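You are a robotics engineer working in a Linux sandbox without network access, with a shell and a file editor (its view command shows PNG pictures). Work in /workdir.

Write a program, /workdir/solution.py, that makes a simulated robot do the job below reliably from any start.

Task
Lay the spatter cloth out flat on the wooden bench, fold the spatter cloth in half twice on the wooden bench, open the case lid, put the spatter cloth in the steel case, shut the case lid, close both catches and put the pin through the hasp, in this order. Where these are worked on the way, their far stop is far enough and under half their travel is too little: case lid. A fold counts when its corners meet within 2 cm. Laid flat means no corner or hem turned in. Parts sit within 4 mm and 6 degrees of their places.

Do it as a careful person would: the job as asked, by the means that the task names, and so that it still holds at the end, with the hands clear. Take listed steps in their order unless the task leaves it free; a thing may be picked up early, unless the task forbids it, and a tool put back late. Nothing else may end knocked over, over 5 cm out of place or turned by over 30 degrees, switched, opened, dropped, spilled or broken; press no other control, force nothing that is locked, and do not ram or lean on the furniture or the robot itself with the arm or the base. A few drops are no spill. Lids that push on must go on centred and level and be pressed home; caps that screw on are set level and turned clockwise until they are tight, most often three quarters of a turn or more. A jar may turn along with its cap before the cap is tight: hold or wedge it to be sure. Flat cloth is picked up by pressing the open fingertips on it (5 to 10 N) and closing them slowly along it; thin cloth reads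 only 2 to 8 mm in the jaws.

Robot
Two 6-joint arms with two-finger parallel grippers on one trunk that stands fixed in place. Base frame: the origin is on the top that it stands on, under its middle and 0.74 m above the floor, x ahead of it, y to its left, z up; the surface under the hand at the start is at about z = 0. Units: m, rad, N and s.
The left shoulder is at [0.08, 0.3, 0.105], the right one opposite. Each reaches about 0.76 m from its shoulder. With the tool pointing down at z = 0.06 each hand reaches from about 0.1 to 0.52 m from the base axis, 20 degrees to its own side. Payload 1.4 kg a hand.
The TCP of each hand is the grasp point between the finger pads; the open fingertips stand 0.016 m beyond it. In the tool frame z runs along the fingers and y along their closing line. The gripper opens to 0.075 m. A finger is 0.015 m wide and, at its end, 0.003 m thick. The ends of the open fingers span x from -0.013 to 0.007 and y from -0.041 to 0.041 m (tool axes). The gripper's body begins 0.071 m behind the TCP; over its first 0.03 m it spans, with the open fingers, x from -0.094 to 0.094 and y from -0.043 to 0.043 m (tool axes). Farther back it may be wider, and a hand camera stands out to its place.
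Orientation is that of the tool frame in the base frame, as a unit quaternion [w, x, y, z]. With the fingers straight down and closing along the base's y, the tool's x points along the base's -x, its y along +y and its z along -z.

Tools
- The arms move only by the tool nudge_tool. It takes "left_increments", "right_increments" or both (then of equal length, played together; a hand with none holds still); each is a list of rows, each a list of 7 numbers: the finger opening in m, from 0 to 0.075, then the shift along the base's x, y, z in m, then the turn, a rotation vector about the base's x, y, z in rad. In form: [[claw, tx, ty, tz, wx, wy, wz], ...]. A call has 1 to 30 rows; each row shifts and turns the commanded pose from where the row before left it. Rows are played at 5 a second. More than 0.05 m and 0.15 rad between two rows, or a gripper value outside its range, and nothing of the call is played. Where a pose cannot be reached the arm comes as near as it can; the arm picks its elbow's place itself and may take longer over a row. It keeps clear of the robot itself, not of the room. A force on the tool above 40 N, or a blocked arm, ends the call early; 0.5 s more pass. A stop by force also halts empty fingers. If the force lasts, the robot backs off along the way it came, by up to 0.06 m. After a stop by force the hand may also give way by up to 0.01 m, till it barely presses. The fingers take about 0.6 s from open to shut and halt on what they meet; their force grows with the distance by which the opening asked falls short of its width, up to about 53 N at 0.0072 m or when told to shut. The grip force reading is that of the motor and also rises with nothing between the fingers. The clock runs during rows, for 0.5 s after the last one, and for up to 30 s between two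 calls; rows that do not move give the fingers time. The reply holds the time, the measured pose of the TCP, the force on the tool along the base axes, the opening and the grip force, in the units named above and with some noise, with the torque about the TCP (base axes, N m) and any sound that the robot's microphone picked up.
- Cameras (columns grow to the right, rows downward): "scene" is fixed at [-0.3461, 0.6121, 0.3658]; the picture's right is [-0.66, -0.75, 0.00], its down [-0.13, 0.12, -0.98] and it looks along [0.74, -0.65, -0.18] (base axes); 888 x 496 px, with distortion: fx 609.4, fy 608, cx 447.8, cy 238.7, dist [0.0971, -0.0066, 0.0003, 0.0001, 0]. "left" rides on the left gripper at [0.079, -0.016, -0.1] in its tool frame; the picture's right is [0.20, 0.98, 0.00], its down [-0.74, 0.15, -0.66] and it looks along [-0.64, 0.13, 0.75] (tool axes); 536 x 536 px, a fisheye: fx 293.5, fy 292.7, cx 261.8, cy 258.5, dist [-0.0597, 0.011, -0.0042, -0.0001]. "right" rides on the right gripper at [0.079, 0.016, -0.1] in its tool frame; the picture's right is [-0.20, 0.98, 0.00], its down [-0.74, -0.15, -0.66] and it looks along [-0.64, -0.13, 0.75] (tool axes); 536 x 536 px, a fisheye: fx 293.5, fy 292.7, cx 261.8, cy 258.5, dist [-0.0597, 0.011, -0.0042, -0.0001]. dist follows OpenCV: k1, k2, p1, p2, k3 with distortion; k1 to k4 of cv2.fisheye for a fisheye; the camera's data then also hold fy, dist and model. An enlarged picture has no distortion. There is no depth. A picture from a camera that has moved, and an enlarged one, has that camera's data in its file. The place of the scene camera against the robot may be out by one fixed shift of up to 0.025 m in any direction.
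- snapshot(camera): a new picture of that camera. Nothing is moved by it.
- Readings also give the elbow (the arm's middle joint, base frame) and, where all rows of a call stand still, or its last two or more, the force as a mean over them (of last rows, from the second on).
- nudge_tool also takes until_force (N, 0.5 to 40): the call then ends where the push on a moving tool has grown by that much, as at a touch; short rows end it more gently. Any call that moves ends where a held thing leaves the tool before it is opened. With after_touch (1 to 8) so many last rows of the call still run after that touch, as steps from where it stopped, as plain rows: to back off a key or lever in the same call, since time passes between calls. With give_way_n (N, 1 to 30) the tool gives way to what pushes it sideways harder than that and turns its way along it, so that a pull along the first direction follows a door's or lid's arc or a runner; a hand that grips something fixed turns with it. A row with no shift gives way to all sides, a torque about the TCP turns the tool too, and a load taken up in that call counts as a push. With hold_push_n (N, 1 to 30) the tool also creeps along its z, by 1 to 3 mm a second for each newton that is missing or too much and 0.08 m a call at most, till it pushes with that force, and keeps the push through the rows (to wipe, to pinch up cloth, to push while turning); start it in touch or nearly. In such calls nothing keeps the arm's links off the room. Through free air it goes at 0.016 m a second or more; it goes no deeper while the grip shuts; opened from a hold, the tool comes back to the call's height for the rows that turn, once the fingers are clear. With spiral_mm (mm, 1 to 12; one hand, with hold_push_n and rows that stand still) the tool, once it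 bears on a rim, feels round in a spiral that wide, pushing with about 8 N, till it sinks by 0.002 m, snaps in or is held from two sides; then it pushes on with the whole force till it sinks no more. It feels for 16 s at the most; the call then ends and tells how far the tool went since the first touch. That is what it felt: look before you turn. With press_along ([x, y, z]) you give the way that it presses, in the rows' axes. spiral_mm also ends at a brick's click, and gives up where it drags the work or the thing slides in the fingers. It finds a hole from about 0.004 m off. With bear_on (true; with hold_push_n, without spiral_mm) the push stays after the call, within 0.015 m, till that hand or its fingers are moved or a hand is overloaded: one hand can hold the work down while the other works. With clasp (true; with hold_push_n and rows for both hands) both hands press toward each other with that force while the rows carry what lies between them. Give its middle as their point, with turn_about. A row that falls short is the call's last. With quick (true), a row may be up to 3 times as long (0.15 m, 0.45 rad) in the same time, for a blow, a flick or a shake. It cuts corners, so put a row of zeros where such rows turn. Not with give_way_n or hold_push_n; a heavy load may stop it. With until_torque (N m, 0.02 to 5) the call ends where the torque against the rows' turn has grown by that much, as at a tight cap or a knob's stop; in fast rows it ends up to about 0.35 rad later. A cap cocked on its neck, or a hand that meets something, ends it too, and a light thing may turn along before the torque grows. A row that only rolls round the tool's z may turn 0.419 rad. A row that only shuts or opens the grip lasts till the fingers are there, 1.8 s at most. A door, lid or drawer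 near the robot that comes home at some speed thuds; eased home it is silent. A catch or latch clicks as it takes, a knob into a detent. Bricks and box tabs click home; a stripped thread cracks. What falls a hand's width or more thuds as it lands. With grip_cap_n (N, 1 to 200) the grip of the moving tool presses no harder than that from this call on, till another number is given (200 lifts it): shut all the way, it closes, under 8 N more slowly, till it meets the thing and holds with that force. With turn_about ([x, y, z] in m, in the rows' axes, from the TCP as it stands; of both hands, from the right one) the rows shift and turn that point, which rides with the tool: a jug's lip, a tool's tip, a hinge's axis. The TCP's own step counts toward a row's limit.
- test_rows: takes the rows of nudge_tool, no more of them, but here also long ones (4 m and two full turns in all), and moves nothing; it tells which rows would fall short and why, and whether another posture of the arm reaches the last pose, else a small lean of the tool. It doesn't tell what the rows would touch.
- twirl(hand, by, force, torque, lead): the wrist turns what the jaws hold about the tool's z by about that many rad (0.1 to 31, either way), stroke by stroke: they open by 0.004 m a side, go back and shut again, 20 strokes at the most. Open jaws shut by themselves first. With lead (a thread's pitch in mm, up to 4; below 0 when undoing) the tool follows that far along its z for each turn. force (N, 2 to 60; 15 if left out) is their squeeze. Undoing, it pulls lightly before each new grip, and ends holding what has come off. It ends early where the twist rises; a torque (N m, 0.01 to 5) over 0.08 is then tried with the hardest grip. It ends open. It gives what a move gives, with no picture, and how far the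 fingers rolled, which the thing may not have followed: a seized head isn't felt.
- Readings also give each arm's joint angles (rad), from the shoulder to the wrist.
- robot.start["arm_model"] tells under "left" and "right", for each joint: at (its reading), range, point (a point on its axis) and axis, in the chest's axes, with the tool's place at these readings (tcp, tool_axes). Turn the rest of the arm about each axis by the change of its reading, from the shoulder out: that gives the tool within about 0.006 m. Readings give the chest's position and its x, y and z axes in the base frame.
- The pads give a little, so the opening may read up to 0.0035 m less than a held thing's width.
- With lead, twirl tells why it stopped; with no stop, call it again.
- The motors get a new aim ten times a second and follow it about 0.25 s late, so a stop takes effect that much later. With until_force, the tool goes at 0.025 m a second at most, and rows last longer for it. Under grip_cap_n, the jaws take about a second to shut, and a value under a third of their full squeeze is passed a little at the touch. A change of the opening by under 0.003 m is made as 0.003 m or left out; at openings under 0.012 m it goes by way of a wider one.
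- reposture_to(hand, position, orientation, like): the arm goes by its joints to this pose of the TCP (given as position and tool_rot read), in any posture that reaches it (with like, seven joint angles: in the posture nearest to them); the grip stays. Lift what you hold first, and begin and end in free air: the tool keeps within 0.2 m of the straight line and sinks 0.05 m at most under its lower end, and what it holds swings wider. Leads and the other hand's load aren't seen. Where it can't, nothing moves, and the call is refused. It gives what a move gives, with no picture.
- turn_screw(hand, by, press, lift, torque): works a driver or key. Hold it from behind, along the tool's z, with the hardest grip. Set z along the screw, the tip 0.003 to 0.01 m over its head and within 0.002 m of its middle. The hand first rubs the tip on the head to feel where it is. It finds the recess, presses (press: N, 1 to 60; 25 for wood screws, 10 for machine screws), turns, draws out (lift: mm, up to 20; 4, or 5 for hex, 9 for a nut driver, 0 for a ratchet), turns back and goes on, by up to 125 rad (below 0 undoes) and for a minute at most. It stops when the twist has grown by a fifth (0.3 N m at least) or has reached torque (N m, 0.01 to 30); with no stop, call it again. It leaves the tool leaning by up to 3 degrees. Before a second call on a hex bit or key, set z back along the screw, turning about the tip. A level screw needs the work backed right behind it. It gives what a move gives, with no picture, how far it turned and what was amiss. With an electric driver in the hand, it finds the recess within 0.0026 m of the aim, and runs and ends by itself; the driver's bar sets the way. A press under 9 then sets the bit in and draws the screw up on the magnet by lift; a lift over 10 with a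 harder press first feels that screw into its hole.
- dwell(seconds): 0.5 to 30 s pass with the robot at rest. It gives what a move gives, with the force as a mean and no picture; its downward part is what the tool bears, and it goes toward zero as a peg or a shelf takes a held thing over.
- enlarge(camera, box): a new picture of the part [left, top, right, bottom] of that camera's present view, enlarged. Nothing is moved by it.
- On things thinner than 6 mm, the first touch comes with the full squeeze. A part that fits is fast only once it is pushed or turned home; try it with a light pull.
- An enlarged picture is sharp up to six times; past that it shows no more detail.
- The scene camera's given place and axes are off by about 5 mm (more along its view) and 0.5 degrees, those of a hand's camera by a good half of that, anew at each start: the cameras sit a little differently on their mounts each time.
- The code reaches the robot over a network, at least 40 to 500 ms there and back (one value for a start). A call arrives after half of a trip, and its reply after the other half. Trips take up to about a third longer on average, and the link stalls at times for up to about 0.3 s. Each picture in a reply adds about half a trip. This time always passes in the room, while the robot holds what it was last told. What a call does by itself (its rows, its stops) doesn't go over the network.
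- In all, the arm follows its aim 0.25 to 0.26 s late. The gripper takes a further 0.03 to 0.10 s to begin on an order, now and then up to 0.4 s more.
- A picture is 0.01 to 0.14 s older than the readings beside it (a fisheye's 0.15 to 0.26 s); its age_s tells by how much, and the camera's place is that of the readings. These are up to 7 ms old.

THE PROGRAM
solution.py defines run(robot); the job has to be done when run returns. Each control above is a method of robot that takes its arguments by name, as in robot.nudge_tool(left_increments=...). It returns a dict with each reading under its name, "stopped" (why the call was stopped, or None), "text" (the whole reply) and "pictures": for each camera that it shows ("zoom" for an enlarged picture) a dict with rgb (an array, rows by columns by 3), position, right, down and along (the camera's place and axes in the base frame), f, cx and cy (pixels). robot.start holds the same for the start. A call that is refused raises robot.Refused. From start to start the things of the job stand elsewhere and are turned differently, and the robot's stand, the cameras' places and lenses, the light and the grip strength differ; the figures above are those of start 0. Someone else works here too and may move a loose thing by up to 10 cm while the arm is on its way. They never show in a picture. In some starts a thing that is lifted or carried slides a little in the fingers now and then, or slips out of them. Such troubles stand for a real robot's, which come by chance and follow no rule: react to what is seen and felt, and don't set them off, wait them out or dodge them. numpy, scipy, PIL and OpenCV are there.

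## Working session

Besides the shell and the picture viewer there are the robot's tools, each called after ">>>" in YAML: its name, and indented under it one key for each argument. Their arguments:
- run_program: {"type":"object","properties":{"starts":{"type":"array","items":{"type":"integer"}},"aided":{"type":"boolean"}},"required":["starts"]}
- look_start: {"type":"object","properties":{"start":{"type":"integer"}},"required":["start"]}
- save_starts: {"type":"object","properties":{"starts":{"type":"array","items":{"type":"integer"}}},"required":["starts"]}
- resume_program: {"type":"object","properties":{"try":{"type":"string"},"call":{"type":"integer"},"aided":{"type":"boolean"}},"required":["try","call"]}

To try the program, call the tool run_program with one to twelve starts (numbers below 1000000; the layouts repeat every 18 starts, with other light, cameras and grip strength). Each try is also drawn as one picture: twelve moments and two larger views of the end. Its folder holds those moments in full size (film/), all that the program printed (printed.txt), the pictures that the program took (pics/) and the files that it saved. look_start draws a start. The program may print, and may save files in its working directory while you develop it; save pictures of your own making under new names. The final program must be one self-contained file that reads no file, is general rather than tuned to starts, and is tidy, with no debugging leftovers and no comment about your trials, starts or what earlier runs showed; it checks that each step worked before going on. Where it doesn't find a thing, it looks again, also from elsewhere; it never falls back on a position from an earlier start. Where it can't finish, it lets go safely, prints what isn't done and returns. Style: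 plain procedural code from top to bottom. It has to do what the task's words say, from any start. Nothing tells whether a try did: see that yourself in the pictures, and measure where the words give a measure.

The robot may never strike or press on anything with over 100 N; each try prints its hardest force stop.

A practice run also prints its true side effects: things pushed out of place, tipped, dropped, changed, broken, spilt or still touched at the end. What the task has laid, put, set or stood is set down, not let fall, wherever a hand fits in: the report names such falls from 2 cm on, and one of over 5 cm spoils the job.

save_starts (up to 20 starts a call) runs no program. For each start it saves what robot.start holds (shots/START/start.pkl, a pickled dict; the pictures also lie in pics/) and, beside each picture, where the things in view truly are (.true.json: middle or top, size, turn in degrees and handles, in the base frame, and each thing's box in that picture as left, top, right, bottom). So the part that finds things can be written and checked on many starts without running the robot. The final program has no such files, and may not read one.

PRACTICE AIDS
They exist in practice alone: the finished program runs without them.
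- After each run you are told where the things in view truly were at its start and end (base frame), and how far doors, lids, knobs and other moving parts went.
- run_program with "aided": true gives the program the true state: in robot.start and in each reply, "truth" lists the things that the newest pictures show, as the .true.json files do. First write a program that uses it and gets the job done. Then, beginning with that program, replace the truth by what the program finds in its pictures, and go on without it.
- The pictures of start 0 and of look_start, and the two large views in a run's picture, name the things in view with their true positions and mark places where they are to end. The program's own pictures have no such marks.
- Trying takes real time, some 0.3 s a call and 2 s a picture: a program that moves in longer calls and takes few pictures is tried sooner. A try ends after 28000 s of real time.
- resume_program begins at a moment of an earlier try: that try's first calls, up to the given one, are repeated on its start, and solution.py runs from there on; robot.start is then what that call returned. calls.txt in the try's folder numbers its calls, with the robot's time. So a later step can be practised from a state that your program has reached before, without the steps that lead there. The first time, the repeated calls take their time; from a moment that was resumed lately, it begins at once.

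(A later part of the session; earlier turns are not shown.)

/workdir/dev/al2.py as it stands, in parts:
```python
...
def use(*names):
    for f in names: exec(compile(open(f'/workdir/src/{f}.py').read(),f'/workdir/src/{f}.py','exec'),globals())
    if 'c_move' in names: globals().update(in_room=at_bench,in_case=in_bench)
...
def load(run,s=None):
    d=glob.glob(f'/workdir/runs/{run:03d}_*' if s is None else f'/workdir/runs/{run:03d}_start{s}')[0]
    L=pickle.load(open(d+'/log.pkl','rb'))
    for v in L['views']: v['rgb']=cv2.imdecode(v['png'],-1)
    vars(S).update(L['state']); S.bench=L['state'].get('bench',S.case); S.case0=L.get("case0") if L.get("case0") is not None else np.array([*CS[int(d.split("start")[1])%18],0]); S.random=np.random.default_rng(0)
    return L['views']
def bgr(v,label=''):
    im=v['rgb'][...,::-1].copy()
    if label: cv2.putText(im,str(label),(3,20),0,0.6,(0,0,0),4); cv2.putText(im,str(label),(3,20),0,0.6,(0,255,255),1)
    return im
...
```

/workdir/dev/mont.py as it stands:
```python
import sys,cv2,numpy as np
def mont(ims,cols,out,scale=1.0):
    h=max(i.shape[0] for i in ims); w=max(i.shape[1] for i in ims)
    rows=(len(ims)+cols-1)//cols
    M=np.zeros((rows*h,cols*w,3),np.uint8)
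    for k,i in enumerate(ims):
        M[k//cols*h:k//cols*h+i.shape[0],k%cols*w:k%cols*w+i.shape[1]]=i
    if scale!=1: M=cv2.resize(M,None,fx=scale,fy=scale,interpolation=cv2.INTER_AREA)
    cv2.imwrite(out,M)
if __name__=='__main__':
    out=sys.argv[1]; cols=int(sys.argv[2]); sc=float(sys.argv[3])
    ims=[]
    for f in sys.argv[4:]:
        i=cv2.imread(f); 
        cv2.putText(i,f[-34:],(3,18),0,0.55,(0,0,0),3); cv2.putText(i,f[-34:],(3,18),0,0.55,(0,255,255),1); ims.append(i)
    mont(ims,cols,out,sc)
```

```bash
cd /workdir; for s in 110 116; do echo == $s; grep -E "carry right|lean|take_packet|STATE (hang|draped|regrip|again|fold2)" runs/044_start$s/log.txt | cut -c1-150 | tail -22; done; echo; echo 045; grep -E "carry right|\] lean|take_packet|STATE (hang|draped|regrip|again|fold2)" runs/045_start109/log.txt | cut -c1-150 | tail -34; grep -n -i "range\|LIMITS" src/a_geom.py src/c_move.py | head; python3 - <<'E'
import pickle,glob
s=pickle.load(open(glob.glob('/workdir/shots/*/start.pkl')[0],'rb'))
for j in s['arm_model']['right']['joints'] if 'joints' in s['arm_model']['right'] else s['arm_model']['right']: print(j)
E
```

```text
== 110
[267 t=423 w=1064] carry right room 0.4275 clear 0.04671 jump 0.05348 z [0.05,0.02,-1.0] y [0.06,1.0,0.02]
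[272 t=427 w=1092] carry right room 0.1386 clear 0.06383 jump 0.07198 z [0.14,0.09,-0.99] y [0.04,0.99,0.09]
[273 t=430 w=1105] carry right room 0.147 clear 0.06777 jump 0.09062 z [0.07,0.15,-0.99] y [0.04,0.99,0.15]
[276 t=433 w=1128] STATE hang 0.08 0.197 [[0.045,-0.196,0.041],[0.054,-0.176,0.046],[0.058,-0.203,0.044],[0.045,-0.203,0.044]] pairs mm [22.0,13.0,8.0
[276 t=433 w=1128] carry right room 0.162 clear 0.09909 jump 0.02123 z [0.05,0.02,-1.0] y [0.05,1.0,0.02]
[277 t=436 w=1143] carry right room 0.248 clear 0.03945 jump 0.0405 z [0.03,0.53,-0.84] y [0.03,0.84,0.53]
[280 t=441 w=1175] STATE draped 0.25 0.045 [[0.05,-0.281,0.002],[0.052,-0.279,0.009],[0.059,-0.29,0.001],[0.045,-0.283,0.001]] pairs mm [8.0,16.0,5.0,
[280 t=441 w=1175] lean [0.0251,0.5524,-0.8332]
[281 t=441 w=1177] carry right room 0.4798 clear 0.02218 jump 0.04377 z [0.04,0.53,-0.84] y [0.03,0.84,0.54]
[284 t=444 w=1195] carry right room 0.465 clear 0.01855 jump 0.01356 z [0.04,0.53,-0.84] y [0.03,0.84,0.53]
[288 t=447 w=1215] carry right room 0.1449 clear 0.01927 jump 0.03949 z [0.07,0.5,-0.86] y [0.03,0.86,0.5]
[290 t=450 w=1222] STATE fold2 0.27 0.026 [[0.083,-0.314,0.001],[0.086,-0.313,0.008],[0.09,-0.319,0.001],[0.077,-0.313,0.001]] pairs mm [8.0,14.0,6.0,
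[303 t=465 w=1253] STATE regrip 0.27 0.026 [[0.083,-0.314,0.001],[0.085,-0.312,0.009],[0.09,-0.319,0.001],[0.076,-0.312,0.001]] pairs mm [8.0,16.0,7.0
[303 t=465 w=1253] carry right room 0.1379 clear 0.03511 jump 0.1325 z [0.14,-0.01,-0.99] y [0.04,1.0,-0.01]
[304 t=468 w=1267] carry right room 0.141 clear 0.07934 jump 0.1613 z [0.07,0.16,-0.99] y [0.04,0.99,0.16]
[308 t=474 w=1287] STATE hang 0.07 0.173 [[0.041,-0.18,0.025],[0.037,-0.171,0.024],[0.05,-0.193,0.022],[0.037,-0.193,0.026]] pairs mm [10.0,14.0,14.0,
[308 t=474 w=1288] carry right room 0.159 clear 0.09863 jump 0.02323 z [0.05,0.02,-1.0] y [0.05,1.0,0.02]
[309 t=477 w=1296] carry right room 0.257 clear 0.03928 jump 0.04277 z [0.03,0.53,-0.85] y [0.03,0.84,0.53]
[313 t=482 w=1324] STATE draped 0.25 0.038 [[0.042,-0.269,0.002],[0.04,-0.268,0.01],[0.048,-0.27,0.001],[0.037,-0.269,0.002]] pairs mm [8.0,11.0,5.0,1
[313 t=482 w=1324] lean [0.0224,0.5416,-0.8403]
[314 t=485 w=1334] carry right room 0.1534 clear 0.04241 jump 0.04581 z [0.04,0.53,-0.85] y [0.03,0.85,0.53]
[316 t=487 w=1342] STATE again 0.27 0.022 [[0.042,-0.269,0.002],[0.04,-0.268,0.01],[0.048,-0.27,0.001],[0.037,-0.269,0.002]] pairs mm [8.0,11.0,5.0,12
== 116
[230 t=378 w=982] carry right room 0.3972 clear 0.05352 jump 0.05171 z [0.01,0.03,-1.0] y [-0.01,1.0,0.03]
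[233 t=380 w=994] carry right room 0.1381 clear 0.07761 jump 0.07715 z [0.09,0.16,-0.98] y [-0.01,0.99,0.16]
[234 t=383 w=1002] carry right room 0.141 clear 0.07837 jump 0.1154 z [0.05,0.19,-0.98] y [-0.02,0.98,0.19]
[239 t=388 w=1022] STATE hang 0.07 0.192 [[0.05,-0.19,0.035],[0.06,-0.178,0.041],[0.061,-0.203,0.039],[0.049,-0.198,0.04]] pairs mm [17.0,13.0,9.0,25.
[239 t=388 w=1022] carry right room 0.1593 clear 0.1058 jump 0.02099 z [0.0,0.01,-1.0] y [-0.02,1.0,0.01]
[240 t=390 w=1031] carry right room 0.19 clear 0.04795 jump 0.03937 z [-0.0,0.57,-0.82] y [-0.02,0.82,0.57]
[244 t=396 w=1056] STATE draped 0.25 0.045 [[0.054,-0.274,0.003],[0.055,-0.272,0.009],[0.061,-0.285,0.001],[0.052,-0.281,0.002]] pairs mm [6.0,10.0,7.
[244 t=396 w=1056] lean [0.0136,0.5451,-0.8383]
[251 t=406 w=1107] carry right room 0.5406 clear 0.03081 jump 0.03032 z [0.0,0.57,-0.82] y [-0.02,0.82,0.57]
[256 t=414 w=1144] carry right room 0.4876 clear 0.02735 jump 0.04113 z [0.01,0.57,-0.82] y [-0.02,0.82,0.57]
[259 t=418 w=1163] carry right room 0.1485 clear 0.0281 jump 0.04102 z [0.03,0.55,-0.84] y [-0.03,0.84,0.55]
[261 t=420 w=1174] STATE fold2 0.27 0.018 [[0.076,-0.31,0.003],[0.078,-0.31,0.011],[0.084,-0.318,0.001],[0.074,-0.316,0.002]] pairs mm [8.0,10.0,6.0,1
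[274 t=437 w=1214] STATE regrip 0.24 0.025 [[0.064,-0.288,0.003],[0.065,-0.292,0.01],[0.073,-0.296,0.001],[0.063,-0.294,0.002]] pairs mm [8.0,10.0,6.0
[274 t=437 w=1214] carry right room 0.1386 clear 0.03179 jump 0.1318 z [0.13,0.12,-0.98] y [-0.02,0.99,0.12]
[275 t=440 w=1227] carry right room 0.1459 clear 0.07715 jump 0.1482 z [0.04,0.2,-0.98] y [-0.03,0.98,0.2]
[279 t=446 w=1249] STATE hang 0.09 0.173 [[0.047,-0.176,0.025],[0.037,-0.164,0.026],[0.052,-0.217,0.023],[0.043,-0.197,0.027]] pairs mm [16.0,22.0,21.
[279 t=446 w=1249] carry right room 0.155 clear 0.1059 jump 0.02337 z [0.0,0.01,-1.0] y [-0.02,1.0,0.01]
[280 t=448 w=1258] carry right room 0.189 clear 0.04801 jump 0.03571 z [-0.0,0.57,-0.82] y [-0.02,0.82,0.57]
[283 t=453 w=1285] STATE draped 0.25 0.031 [[0.051,-0.268,0.002],[0.042,-0.268,0.01],[0.054,-0.272,0.001],[0.045,-0.271,0.002]] pairs mm [12.0,9.0,7.0
[283 t=453 w=1285] lean [0.0137,0.5353,-0.8446]
[284 t=455 w=1295] carry right room 0.222 clear 0.04833 jump 0.04475 z [0.0,0.57,-0.82] y [-0.02,0.82,0.57]
[286 t=457 w=1305] STATE again 0.27 0.026 [[0.051,-0.268,0.002],[0.042,-0.268,0.01],[0.054,-0.272,0.001],[0.045,-0.271,0.002]] pairs mm [12.0,9.0,7.0,

045
[221 t=428 w=1103]     take_packet/close_lightly r 10 tip [-0.027,-0.4057,0.0132] F [-1.0,-0.5,3.2] M [0.0,0.02,-0.02] w 0.004 60.2 
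[222 t=428 w=1107]   view 55 right main/take_packet/close_lightly [[0.044,-0.281,0.003],[0.05,-0.281,0.006],[0.058,-0.29,0.001],[0.044,-0.28,0.001]] 0
[222 t=428 w=1107] carry right room 0.1332 clear 0.01781 jump 0.172 z [0.13,0.06,-0.99] y [-0.01,1.0,0.05]
[223 t=432 w=1122] carry right room 0.1445 clear 0.05804 jump 0.1494 z [0.03,0.17,-0.98] y [-0.01,0.99,0.17]
[227 t=438 w=1147] STATE hang 0.07 0.172 [[0.045,-0.16,0.02],[0.048,-0.154,0.024],[0.063,-0.186,0.024],[0.042,-0.176,0.017]] pairs mm [8.0,24.0,17.0,3
[227 t=438 w=1147] carry right room 0.1532 clear 0.09585 jump 0.01619 z [-0.03,-0.03,-1.0] y [-0.01,1.0,-0.03]
[228 t=442 w=1161] carry right room 0.175 clear 0.04142 jump 0.03328 z [-0.04,0.54,-0.84] y [0.01,0.84,0.54]
[233 t=449 w=1203] STATE draped 0.24 0.031 [[0.042,-0.268,0.003],[0.043,-0.266,0.006],[0.056,-0.276,0.001],[0.037,-0.266,0.002]] pairs mm [4.0,21.0,5.
[233 t=449 w=1203] lean [-0.0044,0.5422,-0.8402]
[234 t=452 w=1213] carry right room 0.1453 clear 0.04515 jump 0.0454 z [0.01,0.51,-0.86] y [0.01,0.86,0.51]
[242 t=471 w=1241] STATE again 0.26 0.031 [[0.042,-0.268,0.003],[0.043,-0.266,0.006],[0.056,-0.276,0.001],[0.038,-0.266,0.002]] pairs mm [4.0,21.0,5.0
[274 t=538 w=1342] take_packet 0.02617 0.75 [0.0287,0.682,-0.7308] 0.011
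[275 t=544 w=1351]     take_packet/hover/travel r 20 tip [-0.0212,-0.4368,0.0758] F [1.0,-1.1,0.8] M [-0.01,0.01,-0.01] w 0.032 0.1 
[276 t=545 w=1352]     stow/take_packet/go r 2 tip [-0.0239,-0.4361,0.0384] F [0.7,1.0,0.6] M [0.02,0.05,-0.02] w 0.032 0.1 
[277 t=545 w=1355]   view 70 right main/stow/take_packet [[0.042,-0.268,0.003],[0.043,-0.266,0.006],[0.056,-0.276,0.001],[0.038,-0.266,0.002]] 0.26 0.
[278 t=547 w=1356]     stow/take_packet/settle r 1 tip [-0.0235,-0.4347,0.0365] F [-1.0,0.1,0.5] M [-0.03,0.03,-0.01] w 0.032 0 
[279 t=548 w=1358]     stow/take_packet/settle r 1 tip [-0.024,-0.4326,0.0361] F [0.1,-0.2,0.7] M [-0.02,0.02,0.01] w 0.032 0.1 
[280 t=550 w=1360]     stow/take_packet/go r 4 tip [-0.0209,-0.4088,0.0142] F [0.2,-1.6,1.7] M [-0.03,-0.01,0.01] w 0.032 0 
[281 t=551 w=1362]     stow/take_packet/settle r 1 tip [-0.0209,-0.409,0.0142] F [1.7,-3.4,2.1] M [-0.09,0.0,0.02] w 0.032 0.1 
[282 t=552 w=1363]     stow/take_packet/settle r 1 tip [-0.0211,-0.4087,0.0139] F [2.9,-3.6,5.9] M [-0.13,0.01,0.01] w 0.032 0 
[283 t=553 w=1365]     stow/take_packet/settle r 1 tip [-0.0207,-0.4088,0.0138] F [1.6,-3.8,6.2] M [-0.12,0.0,0.05] w 0.032 0.1 
[284 t=554 w=1367]     stow/take_packet/settle r 1 tip [-0.021,-0.409,0.0138] F [1.5,-2.2,6.3] M [-0.11,0.02,0.06] w 0.032 0.1 
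[285 t=554 w=1369]   view 71 right main/stow/take_packet [[0.042,-0.268,0.003],[0.043,-0.266,0.006],[0.056,-0.276,0.001],[0.038,-0.266,0.002]] 0.26 0.
[286 t=558 w=1390]     stow/take_packet/close_lightly r 10 tip [-0.0232,-0.407,0.0083] F [0.1,0.0,0.7] M [-0.01,-0.02,0.0] w 0.004 59.8 
[287 t=558 w=1394]   view 72 right stow/take_packet/close_lightly [[0.042,-0.269,0.003],[0.043,-0.267,0.006],[0.056,-0.277,0.001],[0.038,-0.266,0.002]
[287 t=558 w=1394] carry right room 0.1347 clear 0.01801 jump 0.2234 z [0.39,-0.04,-0.92] y [0.05,1.0,-0.03]
[288 t=564 w=1437] carry right room 0.141 clear 0.0328 jump 0.2391 z [0.13,0.55,-0.83] y [0.02,0.83,0.55]
[291 t=573 w=1480] carry right room 0.052 clear 0.01665 jump 0.09658 z [0.12,0.51,-0.85] y [0.01,0.85,0.52]
[293 t=575 w=1489] STATE hang 0.1 0.174 [[0.069,0.105,0.02],[0.073,0.107,0.048],[0.075,0.068,0.023],[0.068,0.089,0.018]] pairs mm [28.0,23.0,16.0,46.0
[293 t=575 w=1489] carry right room 0.1459 clear 0.01661 jump 0.03333 z [0.08,0.24,-0.97] y [-0.01,0.97,0.24]
[294 t=578 w=1500] carry right room 0.159 clear 0.01526 jump 0.09658 z [0.04,0.05,-1.0] y [-0.03,1.0,0.05]
[298 t=584 w=1529] STATE draped 0.25 0.039 [[0.068,0.062,0.006],[0.072,0.065,0.01],[0.08,0.048,0.005],[0.068,0.059,0.005]] pairs mm [6.0,16.0,3.0,19.0
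[298 t=584 w=1529] lean [0.0704,0.0997,-0.9925]
[299 t=586 w=1544] carry right room 0.3119 clear 0.01318 jump 0.07792 z [0.03,0.31,-0.95] y [-0.0,0.95,0.31]
src/a_geom.py:148:        for _ in range(8):
src/c_move.py:130:    for first in range(0, max(map(len, rows.values())), 30):
src/c_move.py:301:    yaws = np.radians(angle) + np.arange(4) * np.pi / 2
src/c_move.py:322:    for _ in range(2):
src/c_move.py:344:    for count in range(1, 5):
at
range
point
axis
slides
tcp
tool_axes
```

```bash
cd /workdir; ls src/old/r044; grep -n -A22 "def take_packet" src/old/r044/g_fold.py; grep -n -A14 "def lay_packet" src/old/r044/g_fold.py; grep -n -A12 "^def drape" src/old/r044/g_fold.py; sed -n 1,110p src/c_move.py
```

```text
a_geom.py
b_calib.py
c_move.py
d_hold.py
dev.py
e_see.py
f_flat.py
g_fold.py
h_case.py
i_pin.py
x17.py
x18.py
x19.py
x20.py
x21.py
x22.py
z_main.py
12:def drape(places, way, length, ends, lean):
13-    """Hang the held cloth over these places, and draw it along `way` as it sinks, so that all layers trail."""
14-    draw(places, way, [(0, length + 0.02)], 0.003, step=0.015)
15-    look("right"); state("hang")  # dev
16-    draw(places, way, [(0.02, length + 0.004), (0.05, length - 0.012), (0.085, length - 0.025)], 0.01, step=0.012)
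17-    S.held.update({hand: spin(lean * np.cross(UP, way)) @ S.held[hand] for hand in places})
18-    draw(places, way, ends, 0.003, step=0.012)
19-    look("right"); state("draped"); note("lean", *(tip_pose(h)[1][:, 2] for h in places))  # dev
20-
21-
22-def slip_off(hands, way):
23-    """Let go of a crease, and draw the fingers off it along `way` and up."""
24-    fingers(hands, [0.012, 0.022, 0.022, 0.022])


# ---------------------------------------------------------------- keeping clear

# The case's frame has x along the hinge and y from the catches to the hinge. The bench's frame is the case's as it
# is first found. In it, these bound the free bench:
LEAFLET_X, TRAY_X, TRAY_Y, FIXTURE_Y = 0.12, -0.025, -0.507, 0.2
PILE = 0.09  # what lies loose on the bench is no higher


def from_frame(frame, x, y, z):
    return np.stack(np.broadcast_arrays(x, y, z), -1) @ turn(2, frame[2]).T + [frame[0], frame[1], 0]


def to_frame(frame, points):
    return (np.asarray(points, float) - [frame[0], frame[1], 0]) @ turn(2, frame[2])


def at_case(x, y, z=0.0):
    return from_frame(S.case, x, y, z)


def at_bench(x, y, z=0.0):
    return from_frame(S.bench, x, y, z)


def in_bench(points):
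    return to_frame(S.bench, points)


def body(hand, q, grip, errors=None):
    """Centres and radii of spheres that cover the arm. The fingers come first and the upper arm last."""
    errors = S.errors[hand] if errors is None else errors
    half = grip / 2
    finger = ((0.002, 0.002, 0.012, 0.004), (-0.002, 0.003, 0, 0.008), (-0.008, 0.004, -0.015, 0.012),
              (-0.012, 0.007, -0.035, 0.016), (-0.006, 0.012, -0.058, 0.015), (-0.04, 0.008, -0.052, 0.02),
              (-0.08, 0.012, -0.06, 0.014))
    gripper = [[x, side * (half + y), z, r] for x, y, z, r in finger for side in (1, -1)]
    gripper += [[x, y, -0.083, 0.017] for x in (-0.078, -0.044, -0.012) for y in (-0.03, 0.03)]
    gripper += [[-0.07, 0, -0.105, 0.03], [-0.044, 0, -0.115, 0.034], [-0.044, 0, -0.15, 0.034],
                [0.03, -0.008 * SIDE[hand], -0.11, 0.01], [0.085, -0.016 * SIDE[hand], -0.104, 0.02]]
    parts = ([[0, 0, z, 0.038] for z in (0, 0.07, 0.14, 0.2)],
             [[0, 0, 0, 0.05]] + [[-0.06, 0, z, 0.035] for z in (0.05, 0.11, 0.17)],
             [[-0.07, 0, 0, 0.044], [-0.03, 0, -0.04, 0.035], [0, 0, -0.074, 0.045]], gripper)
    centres = [origin[..., None, :] + np.array(part)[:, :3] @ np.swapaxes(R, -1, -2)
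               for (origin, R), part in zip(links(hand, q + errors[:6]), parts)]
    radii = np.concatenate([np.array(part)[:, 3] for part in parts[::-1]])
    return np.concatenate(centres[::-1], -2) + errors[6:9], radii


def box_distance(points, low, high):
    gap = np.maximum(np.array(low) - points, points - np.array(high))
    return size(np.maximum(gap, 0)) + np.minimum(gap.max(-1), 0)


def own_clearance(hand, q, grip, other):
    """How far the arm keeps from the robot itself, beyond the room that the robot insists on."""
    centres, radii = body(hand, q, grip, np.zeros(9))
    own = size(centres[..., :-4, None, :] - centres[..., None, -4:-1, :]).min(-1) - radii[-1] - 0.012
    own[..., -4:] = 1
    centres, radii = centres[..., :-4, :], radii[:-4]
    gaps = [own, size(centres[..., :2]) - np.where(centres[..., 2] < 0.12, 0.062, 0.04)]
    gaps += [box_distance(centres, [0.025, y - 0.1, -1], [0.095, y + 0.1, 0.07]) - 0.017 for y in (-0.3, 0.3)]
    if other is not False:
        other = joints(OTHER[hand]) if other is True else other
        theirs, their_radii = body(OTHER[hand], other, S.grip[OTHER[hand]], np.zeros(9))
        squares = (centres ** 2).sum(-1)[..., None] + (theirs ** 2).sum(-1)[..., None, :]
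        apart = np.sqrt(abs(squares - 2 * centres @ np.swapaxes(theirs, -1, -2)))
        gaps.append((apart - their_radii).min(-1) - 0.015)
    return (np.min(gaps, 0) - radii).min(-1)


def case_boxes():
    """The ring, the catches, and the shut case with its handle or the walls and lid of the open one."""
    boxes = [([-0.14, -0.087], [-0.106, -0.063, 0.056]), ([-0.088, -0.14], [0.088, -0.106, 0.06])]
    boxes += [([x - 0.018, -0.168], [x + 0.018, -0.106, 0.042]) for x in (-0.07, 0.07)]
    if not S.lid_open:
        return boxes + [([-0.112, -0.115], [0.112, 0.12, 0.056]), ([-0.052, -0.072], [0.052, -0.058, 0.088])]
    boxes += [([x - 0.003, -0.115], [x + 0.003, 0.115, 0.05]) for x in (-0.109, 0.109)]
    boxes += [([-0.112, y], [0.112, 0.19, z]) for y, z in ((0.106, 0.09), (0.115, 0.16), (0.13, 0.29))]
    return boxes + [([-0.112, -0.115], [0.112, -0.106, 0.05])]


def clearance(hand, q, grip=OPEN, floor=0.0, case=True, other=True):
    """The arm's least distance from the room. The bench counts as `floor` high, and not for the fingers at 0."""
    centres, radii = body(hand, q, grip)
    local, radii = in_bench(centres[..., :-4, :]), radii[:-4]
    bench = local[..., 2] - floor
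    if floor == 0:
        bench[..., :8] = 1
    boxes = [([-1, -2], [TRAY_X, TRAY_Y, 0.012]), ([-1, -2], [TRAY_X, TRAY_Y - 0.02, 0.045]), ([-1, FIXTURE_Y], [1, 2, 0.075])]
    gaps = [bench, 0.866 * (LEAFLET_X - local[..., 0]) + 0.5 * local[..., 2]]
    gaps += [box_distance(local, [*low, -1], high) for low, high in boxes]
    if case:
        local = to_frame(S.case, centres[..., :-4, :])
        gaps += [box_distance(local, [*low, -1], high) for low, high in case_boxes()]
    return np.nan_to_num(np.minimum((np.min(gaps, 0) - radii).min(-1), own_clearance(hand, q, grip, other)), nan=-1.0)


# ---------------------------------------------------------------- moving

def joints(hand):
    return read_joints(S.reply, hand)


def tip_pose(hand):
    p, R = true_tool(hand, joints(hand), S.errors[hand])
    return p + R @ TIP, R
```

```bash
cd /workdir; cat > /tmp/h1.py <<'E'
import re,sys,numpy as np,glob
for run in sys.argv[1:]:
  for f in sorted(glob.glob(f'/workdir/runs/0{run}_start*/log.txt')):
    L=open(f).read().split('\n'); st=[]
    for l in L:
        m=re.search(r'STATE (\w+) \S+ (\S+) (\[\[.*\]\])',l)
        if m: st.append((m[1],np.array(eval(m[3]))*1000))
        elif '] lean' in l: st.append(('lean',l.split('lean')[1]))
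    for i,(t,c) in enumerate(st):
        if t=='fold1':
            j=i-1
            while j>=0 and st[j][0]!='hang': j-=1
            if j<0: continue
            o=np.argsort(-c[:,1]); l_,r_=o[:2],o[2:]; l_=l_[np.argsort(c[l_,2])]; r_=r_[np.argsort(c[r_,2])]
            out=f.split('/')[3]
            for tag,cc in st[j:i+1]:
                if tag=='lean': out+=' ln'+','.join('%.2f'%eval(x)[0] for x in cc.split()); continue
                out+=f' | {tag[:4]} L %3d,%3d,%3d R %3d,%3d,%3d'%(*(cc[l_[1]]-cc[l_[0]]),*(cc[r_[1]]-cc[r_[0]]))
                if tag=='hang': out+=' z%2d %2d x%d'%(cc[l_,2].mean(),cc[r_,2].mean(),cc[:,0].mean())
                else: out+=' x%d'%cc[:,0].mean()
            print(out)
E
python3 /tmp/h1.py 43 44 45
```

```text
043_start0 | hang L  12,  0,  8 R -19, 39,  8 z24 23 x87 | drap L   3, -6,  2 R -55, 21, 10 x3 ln0.53,0.54 | fold L   3, -6,  2 R -54, 21, 10 x3
043_start10 | hang L  13, -3,  5 R  25,-26,-15 z19 26 x34 | drap L   6, -8,  2 R  38,-28,  6 x-46 ln0.52,0.54 | fold L   7, -8,  2 R  37,-29,  6 x-46
043_start108 | hang L  20, -2,  8 R   1, -5,  1 z18 18 x85 | drap L   4, -5,  1 R   2, -5,  1 x14 ln0.54,0.54 | fold L   4, -4,  1 R   1, -5,  1 x14
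043_start109 | hang L  16,  3, 10 R  19, -5, -1 z20 23 x115 | drap L  -4,  3,  2 R   6, -1,  2 x44 ln0.54,0.44 | fold L  -4,  3,  2 R   6, -1,  2 x44
043_start115 | hang L  30,  0,  8 R   4, -7, -3 z27 20 x33 | drap L   3, -4,  1 R   5, -5,  1 x-37 ln0.52,0.49 | fold L   4, -3,  1 R   5, -5,  1 x-36
043_start116 | hang L  30, -2,  6 R  -3,  0,  3 z30 21 x115 | drap L   1,  2,  2 R  -9, -1,  0 x46 ln0.54,0.46 | fold L   1,  2,  2 R  -8, -1,  0 x46
043_start120 | hang L  23, -9,  6 R  18,-12, -1 z19 31 x23 | drap L   5,-12,  2 R  -2,-13,  1 x-44 ln0.51,0.48 | fold L   5,-12,  2 R  -3,-14,  0 x-44
043_start121 | hang L  24,  3, 13 R   5,-15,  2 z23 19 x86 | drap L   1, -3,  4 R   3, -3,  2 x11 ln0.54,0.55 | fold L   1, -3,  3 R   3, -3,  2 x11
043_start16 | hang L  15, 11,  3 R   2,  3,  5 z22 22 x116 | drap L   5,  4,  3 R   3,  3,  1 x43 ln0.54,0.46 | fold L   4,  5,  2 R   3,  3,  1 x43
043_start4 | hang L  15,  6,  8 R   9, -5, -2 z21 20 x41 | drap L   3,  1,  2 R   4, -3,  2 x-35 ln0.52,0.53 | fold L   3,  1,  2 R   4, -3,  2 x-35
043_start6 | hang L  28,  1, 10 R  17, -4,-13 z23 23 x34 | drap L   3, -3,  1 R  11, -5,  3 x-36 ln0.53,0.53 | fold L   3, -4,  1 R  11, -5,  2 x-36
043_start7 | hang L  30, -4, 12 R  13, -4, -2 z22 25 x37 | drap L   3, -4,  2 R   5, -8,  3 x-37 ln0.56,0.49 | fold L   3, -5,  2 R   5, -7,  3 x-37
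044_start0 | hang L   2, -2,  5 R   4, -9, -1 z14 20 x95 | drap L  -1, -2,  2 R   2, -4,  2 x18 ln0.53,0.53 | fold L  -2, -2,  2 R   1, -4,  2 x18
044_start10 | hang L  20,  1,  8 R  18,-10, -3 z21 20 x35 | drap L   0, -1,  2 R   4, -6,  3 x-37 ln0.50,0.53 | fold L   1, -1,  2 R   5, -6,  3 x-37
044_start108 | hang L   7,  0,  5 R  19, -9,  7 z15 19 x80 | drap L   0,  1,  2 R  -1, -3,  1 x15 ln0.54,0.53 | fold L   0,  0,  2 R  -1, -3,  1 x15
044_start110 | hang L  20,  4,  3 R   3, -4, -3 z24 20 x113 | drap L   6,  2,  1 R   6, -4,  2 x44 ln0.54,0.44 | fold L   6,  2,  2 R   6, -4,  2 x44
044_start115 | hang L  33, -3, 10 R  14, -3, -3 z29 26 x36 | drap L   1, -2,  1 R   7, -3,  2 x-38 ln0.52,0.50 | fold L   1, -2,  1 R   7, -3,  2 x-38
044_start116 | hang L  17, -2,  1 R   7,-10, -2 z19 23 x117 | drap L   4, -2,  1 R   3, -8,  2 x45 ln0.55,0.44 | fold L   4, -2,  1 R   3, -8,  2 x45
044_start4 | hang L  13,  5,  4 R   9,  5,  0 z21 23 x32 | drap L   4,  2,  2 R   5, -1,  2 x-37 ln0.52,0.53 | fold L   4,  2,  2 R   5,  0,  2 x-37
044_start6 | hang L  36, -6,  4 R  31,-22, 17 z20 38 x34 | drap L   6, -4,  2 R   4,-10,  1 x-42 ln0.53,0.53 | fold L   5, -4,  2 R   3, -9,  1 x-42
044_start7 | hang L  31, -3, 10 R   1, -5, -1 z23 24 x38 | drap L   2, -3,  2 R   2, -4,  1 x-37 ln0.53,0.49 | fold L   2, -3,  2 R   2, -4,  1 x-37
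045_start0 | hang L  26, -9,  3 R  -1,-26,  9 z16 39 x76 | drap L   7, -7,  2 R  11,-12,  4 x9 ln0.53,0.53 | fold L   7, -6,  2 R   7, -9,  1 x11
045_start10 | hang L  19,  1,  7 R  14, -9, -1 z21 20 x36 | drap L   2,  1,  2 R   4, -3,  3 x-36 ln0.52,0.54 | fold L   2,  1,  2 R   5, -4,  3 x-36
045_start108 | hang L  25, -2, 10 R   8, -4, -1 z20 20 x89 | drap L   3, -2,  1 R   4, -3,  2 x14 ln0.55,0.52 | fold L   3, -2,  1 R   4, -3,  2 x14
045_start109 | hang L  32, -6,  7 R   5, -4,  0 z24 23 x115 | drap L   7, -4,  1 R   4, -5,  1 x44 ln0.53,0.46 | fold L   9, -4,  1 R   4, -5,  1 x43
045_start115 | hang L  49,-30, 20 R   0, -2,-10 z34 28 x27 | drap L -15,-10, 14 R  22, -4,  0 x-59 ln0.58,0.49 | fold L -10, -7,  2 R  22, -4,  0 x-58
045_start121 | hang L  29,  0, -4 R  10, -6,  1 z28 23 x83 | drap L   4, -1,  1 R   5, -7,  1 x12 ln0.54,0.51 | fold L   4, -1,  1 R   5, -7,  1 x12
045_start16 | hang L   8, -1,  2 R   0,-10, -3 z24 19 x116 | drap L   5,  0,  2 R  15, -8,  4 x39 ln0.54,0.46 | fold L   5,  0,  2 R  16, -8,  5 x39
045_start6 | hang L   5,-12,  5 R   8, 31,-19 z17 41 x29 | drap L   2, -9,  2 R   1, 14,  2 x-42 ln0.53,0.53 | fold L   3,-10,  2 R   1, 14,  2 x-42
045_start7 | hang L  23, -8, 11 R -21, 16,  9 z25 25 x31 | drap L  12,-12,  2 R -29, 21,  7 x-43 ln0.55,0.50 | fold L  12,-13,  2 R -29, 20,  6 x-43
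```

```bash
cd /workdir; cat > /tmp/t3.py <<'E'
import re,sys
run=sys.argv[1]
for s in sys.argv[2:]:
    print('==',s); out=''
    for l in open(f'/workdir/runs/{run}_start{s}/log.txt'):
        m=re.match(r'\[(\d+) t=(\d+) w=\d+\] (\S+) ?(.*)',l)
        if not m: continue
        t,k,r=m[2],m[3],m[4].split()
        if k=='STATE' and r[0] in('flat','near','turned','fold1','fold2','unfold'): out+=('\n' if r[0]!='near' else ' ')+f'{t}:{r[0]}={r[1]}'
        elif k=='ends': out+=f' [{float(r[0]):.2f} {r[1]},{float(r[2]):.1f} {r[4]},{float(r[5]):.1f}]'
        elif k=='drag': out+=' D'+''.join(x[0] for x in r if x in('left','right'))
        elif k=='take': out+=f' take{float(r[0]):.1f}'
        elif k=='pinched': out+=f' p{float(r[1])*1000:.1f}'
        elif k in('LAY','SWAP'): out+=f' {k}{r[0][0]}{r[1][0]}'
        elif k=='turn': out+=f' turn{float(r[0]):.1f}'
        elif k=='FAILED': out+=' FAIL'
    print(out)
E
python3 /tmp/t3.py 045 4 110 116 121 10 0
```

```text
== 4

20:flat=0.29 turn1.9
47:turned=0.4 [0.20 c0:42,4.5 c3:6,2.7] Dlr 114:near=0.64 [0.27 c0:4,4.5 c3:5,1.7] Dlr 177:near=0.69 [0.28 c0:7,4.5 c3:4,1.8] Dlr 248:near=0.7 [0.30 c0:6,4.5 c3:5,1.7] take0.0 p2.7 p2.5 LAYTF
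313:flat=0.96 [0.29 c0:11,4.5 c3:8,2.3] Dlr 383:near=0.95 [0.30 c0:5,3.6 c3:7,2.2] Dr 415:near=0.95 [0.30 c0:4,4.5 c3:5,2.6] Dlr 485:near=0.94 [0.30 c0:3,4.0 c3:5,2.2] take0.1 p12.6 p2.1 SWAPTF
568:flat=0.46 [0.30 c1:5,3.0 c2:3,2.2] Dlr 634:near=0.46 [0.29 c1:5,3.3 c2:5,2.0] take0.0 p2.3 p2.9 LAYTF
700:flat=0.42 [0.26 c0:11,4.1 c2:5,2.1] Dlr 759:near=0.45 [0.27 c0:8,2.3 c2:5,2.2] Dlr 803:near=0.47 [0.28 c0:4,1.4 c3:7,1.8] take0.1 p2.3 p2.5 LAYTT
880:flat=1
== 110

57:flat=0.28 turn1.8
84:turned=0.28 [0.18 c0:27,4.5 c3:3,1.6] Dlr 142:near=0.36 [0.23 c2:82,4.1 c3:2,1.9] Dlr 200:near=0.38 [0.18 c0:14,4.5 c3:2,1.7] Dlr FAIL
220:flat=0.38 turn1.3
245:flat=0.37 turn-1.7
271:flat=0.39 turn1.6
291:flat=0.41 [0.27 c0:3,4.5 c3:5,2.2] Dlr 351:near=0.49 [0.30 c0:1,2.4 c3:1,1.8] take0.0 p2.1 p2.3 LAYTT
420:flat=0.93 [0.30 c0:3,4.5 c3:11,2.2] Dlr 482:near=0.93 [0.28 c0:11,4.5 c3:10,4.5] Dlr 535:near=0.93 [0.28 c0:6,4.5 c3:4,4.5] Dlr 597:near=0.93 [0.28 c0:4,4.5 c3:13,4.5] Dlr 645:near=0.85 [0.30 c0:5,4.5 c3:8,3.2] Dr 680:near=0.85 [0.30 c0:2,4.5 c3:7,3.9] take0.1 p2.3 p2.3 SWAPTF
756:flat=0.55 [0.31 c1:2,2.6 c2:2,1.7] take0.9 p2.1 p2.1 LAYTT
820:flat=0.66 [0.29 c1:3,2.3 c2:1,4.5] Dlr 884:near=0.66 [0.29 c1:4,4.5 c2:5,4.5] Dlr
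== 116

23:flat=0.3 turn1.9
53:turned=0.33 [0.21 c0:22,4.5 c3:4,1.7] Dlr 118:near=0.43 [0.26 c0:16,4.5 c3:4,1.9] Dlr 172:near=0.46 [0.28 c0:3,4.3 c3:1,1.4] take0.4 p2.3 p1.9 LAYTF
256:flat=0.83 [0.30 c0:4,3.7 c3:4,2.2] Dlr 300:near=0.71 [0.30 c0:2,2.7 c3:4,1.7] take0.7 p2.1 p1.9 LAYTT
367:flat=0.87 [0.30 c0:4,4.5 c3:4,1.9] Dlr 430:near=0.89 [0.30 c0:3,3.5 c3:3,4.5] Dlr 488:near=0.92 [0.29 c0:5,4.5 c3:4,4.5] Dlr 532:near=0.78 [0.30 c0:1,1.9 c3:3,1.2] take0.4 p2.3 p2.3 SWAPTT
598:flat=0.44 [0.22 c1:3,1.5 c2:3,1.6] Dlr 670:near=0.51 [0.30 c1:1,2.0 c2:3,1.9] take0.2 p1.7 p0.0 718:near=0.5 [0.30 c1:2,4.2 c2:2,2.0] Dlr 774:near=0.49 [0.29 c1:5,2.2 c2:2,2.9] take0.2 p0.0 p0.0 819:near=0.49 [0.30 c1:1,2.6 c2:6,3.8] Dlr 872:near=0.49 [0.30 c1:2,2.7 c2:5,3.5] take0.7 p2.3 p2.5 LAYTT
== 121

59:flat=0.24 turn2.1
90:turned=0.29 turn1.0
118:turned=0.33 [0.22 c0:7,3.8 c3:3,2.1] Dlr 180:near=0.52 [0.27 c0:12,3.2 c3:4,2.1] Dlr 238:near=0.55 [0.27 c0:12,3.4 c3:4,1.9] take0.2 p2.9 p2.2 LAYTF
311:flat=0.96 [0.27 c0:10,4.5 c3:5,2.3] Dlr 374:near=0.96 [0.27 c0:10,4.0 c3:5,2.3] Dlr 438:near=1 SWAPFF
458:flat=1 p0.0 p2.2 FAIL
518:flat=0.92 [0.31 c0:5,1.5 c3:7,3.1] take0.5 p1.8 p2.5 LAYTT
585:flat=0.95 [0.30 c0:4,4.5 c3:8,2.8] Dlr 644:near=0.96 [0.29 c0:7,4.5 c3:7,2.7] Dlr 707:near=0.96 [0.29 c0:11,4.5 c3:7,3.0] Dr 737:near=0.96 [0.31 c0:13,4.2 c3:5,2.6] take0.3 p2.5 p2.5 LAYTT
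807:flat=1 p2.5 p2.2
877:fold1=0.52 p4.3
== 10

22:flat=0.27 turn2.3
52:turned=0.31 [0.15 c0:4,1.7 c3:6,3.0] Dlr 118:near=0.51 [0.28 c0:3,1.9 c3:7,2.4] take0.1 p2.4 p2.5 LAYTT
196:flat=0.99 p2.2 p2.4
272:fold1=0.52 p3.9
347:fold2=0.27 p0.0 FAIL
377:unfold=0.28 p0.0 FAIL
415:unfold=0.28 p0.0 FAIL
454:unfold=0.28
470:flat=0.28 turn2.0
497:turned=0.29 [0.16 c0:3,1.7 c3:155,2.0] Dlr 561:near=0.29 [0.15 c0:4,1.3 c3:150,1.7] Dlr 626:near=0.29 [0.15 c1:5,1.7 c3:152,1.8] Dlr 692:near=0.29 [0.15 c1:3,1.4 c3:149,1.4] take2.0 p8.0 p2.4 LAYTF
780:flat=0.51 turn2.3
812:flat=0.52 turn-1.4
847:flat=0.53 [0.30 c2:3,1.5 c1:4,4.5] Dlr
== 0

25:flat=0.3 turn1.7
57:turned=0.44 [0.18 c0:5,1.8 c3:6,1.6] Dlr 128:near=0.61 [0.29 c0:5,1.5 c3:7,2.1] take0.2 p2.2 p2.2 LAYTT
211:flat=0.99 p2.6 p2.4
307:fold1=0.51 p3.8 FAIL
391:fold2=0.27 p2.4
436:flat=0.37 turn2.3
470:turned=0.37 [0.16 c2:12,4.5 c3:68,3.5] Dlr 542:near=0.41 [0.27 c2:4,4.5 c3:68,2.1] Dlr 607:near=0.41 [0.27 c2:4,4.5 c3:68,2.1] Dlr 672:near=0.43 [0.27 c2:6,4.5 c3:68,2.1] take0.6 p2.4 p2.9 LAYTF
755:flat=0.47 [0.29 c2:2,4.5 c3:66,4.5] Dlr 823:near=0.49 [0.29 c2:6,4.0 c3:65,4.5] Dlr 894:near=0.49 [0.28 c2:7,4.6 c3:72,4.5] Dlr
```

```bash
cd /workdir; cat dev/v31.py; cat src/e_see.py | sed -n 1,229p | grep -n "^def \|\"\"\"" | head -60
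```

```text
# raw views of tagged states: RUN TAGS starts
import sys
exec(open('/workdir/dev/al2.py').read()); use('b_calib','c_move','d_hold','e_see')
run,tags=int(sys.argv[1]),sys.argv[2].split(','); rows=[]
for s in sys.argv[3:]:
    V=load(run,int(s)); row=[]
    for t in tags:
        off=0
        if '+' in t: t,off=t.split('+')[0],int(t.split('+')[1])
        k=[i for i,v in enumerate(V) if v.get('tag')==t]
        im=cv2.resize(bgr(V[k[0]+off],f'{s} {t}+{off}')[40:500,38:498],(330,330)) if k else np.zeros((330,330,3),np.uint8)
        cv2.putText(im,f'{s} {t}+{off}',(4,16),0,.55,(255,255,255),2); row.append(im)
    rows.append(np.hstack(row))
cv2.imwrite('/workdir/dev/a.png',np.vstack(rows))
10:def tints(view):
11:    """How much redder than green, and how much greener than blue, each pixel is; and the same for the wood."""
19:def orangeness(view):
20:    """About 1 on the cloth and 0 on the wood."""
25:def wooden(view):
30:def unhidden(view):
31:    """The pixels that are inside the lens's circle and not behind the fingers or an arm."""
45:def map_points(z=0.001):
49:def from_map(pixels, z=0.001):
53:def cloth_map(views, z=0.001):
54:    """The bench cells that the cloth covers in every view that shows them."""
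64:def corners_of(mask):
65:    """The sharp, square corners of an outline, each with its two straight edges and how far these run."""
97:def roughness(view, points):
98:    """How strongly the cloth's shading breaks at a grid of points 1 mm apart: hems and creases stand out."""
103:def corners_in(view):
104:    """The corners that one view shows clear of anything that hides the cloth, with how rough each is."""
117:def sure_corners(views):
118:    """The corners on which views from different sides agree, and which so lie on the bench; the surest first."""
133:def survey(middle):
134:    """Views of the cloth, sought first about `middle`, that show all its rim twice; and its outline."""
152:def rim_of(mask):
156:def middle_of(mask):
160:def edge_of(mask, outward):
161:    """Where an outline ends along `outward` from its middle."""
167:def reach_of(view, point, outward, steps, lines):
168:    """How far a view shows the cloth to reach from a point along `outward`; NaN if it shows no edge within the steps.
170:    The edge is traced on parallel lines that start so far beside the point."""
179:def corner_near(view, point, inward, reach=0.03):
180:    """The square corner that a view shows about a point, as (place, inward), or None."""
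198:def into_cloth(corners):
199:    """The way into the cloth from the hem between a left and a right corner."""
203:def bundle(mask):
204:    """The least rectangle round an outline: its corners from the near left one counterclockwise, and its sides."""
210:def outer_corners(mask):
211:    """The points of an outline that reach farthest toward the corners of its rectangle, in the same order."""
217:def spread_of(mask):
218:    """The share of the whole cloth's area that an outline covers."""
222:def turn_between(before, after):
223:    """By how much an outline has turned counterclockwise since an earlier one."""
```

```bash
cd /workdir; cat > /tmp/v4.py <<'E'
import sys
exec(open('/workdir/dev/al2.py').read()); use('b_calib','c_move','d_hold','e_see')
rows=[]
for s,ks in ((4,(1,)),(110,(4,)),(116,(1,2)),(121,(1,4))):
    V=load(45,s); idx=[i for i,v in enumerate(V) if v.get('tag')=='flat']
    for k in ks:
        i=idx[k]; col=[]
        for j in (i-1,i):
            col.append(cv2.resize(bgr(V[j],f'{s} {k}')[40:500,38:498],(330,330)))
        rows.append(np.vstack(col))
cv2.imwrite('/workdir/dev/a.png',np.hstack(rows))
E
python3 /tmp/v4.py; for s in 4 110 116 121; do grep -E "STATE flat|flat\?" runs/045_start$s/log.txt | cut -c1-170 | grep -A1 -E "STATE flat 0\.[89]" | head -6; done
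```

```text
[187 t=313 w=707] STATE flat 0.96 0.022 [[-0.267,-0.178,0.001],[0.001,-0.157,0.003],[0.023,-0.461,0.001],[-0.279,-0.473,0.001]] pairs mm [269.0,302.0,295.0,305.0,405.0,42
[187 t=313 w=707] flat? 0.955 [0.2712,0.2921,0.2995,0.2999] [0.4012,0.4203]
[266 t=420 w=946] STATE flat 0.93 0.021 [[-0.187,-0.185,0.015],[0.105,-0.186,0.001],[0.099,-0.492,0.001],[-0.19,-0.473,0.001]] pairs mm [292.0,290.0,288.0,306.0,420.0,412
[266 t=420 w=946] flat? 0.943 [0.293,0.298,0.2922,0.303] [0.4217,0.4172]
[151 t=256 w=601] STATE flat 0.83 0.036 [[-0.201,-0.183,0.002],[0.076,-0.274,0.03],[0.1,-0.46,0.001],[-0.203,-0.477,0.001]] pairs mm [293.0,303.0,294.0,190.0,409.0,346.0]
[151 t=256 w=601] flat? 0.8218 [0.2704,0.29,0.3056,0.2198] [0.4043,0.3586]
--
[215 t=367 w=851] STATE flat 0.87 0.028 [[-0.199,-0.181,0.001],[0.039,-0.176,0.001],[0.098,-0.472,0.001],[-0.201,-0.475,0.001]] pairs mm [238.0,299.0,294.0,302.0,416.0,38
[215 t=367 w=851] flat? 0.8477 [0.2262,0.2991,0.29,0.2922] [0.4089,0.3725]
[196 t=311 w=764] STATE flat 0.96 0.02 [[-0.211,-0.189,0.02],[0.079,-0.162,0.001],[0.077,-0.467,0.001],[-0.227,-0.451,0.002]] pairs mm [292.0,304.0,263.0,305.0,401.0,421.
[196 t=311 w=764] flat? 0.9597 [0.2935,0.2681,0.3014,0.3] [0.4081,0.4138]
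--
[316 t=518 w=1189] STATE flat 0.92 0.034 [[-0.21,-0.17,0.011],[0.091,-0.192,0.001],[0.043,-0.494,0.001],[-0.208,-0.468,0.001]] pairs mm [302.0,252.0,298.0,306.0,411.0,407
[316 t=518 w=1189] flat? 0.9133 [0.2962,0.3,0.2512,0.3009] [0.4119,0.3997]
--
```

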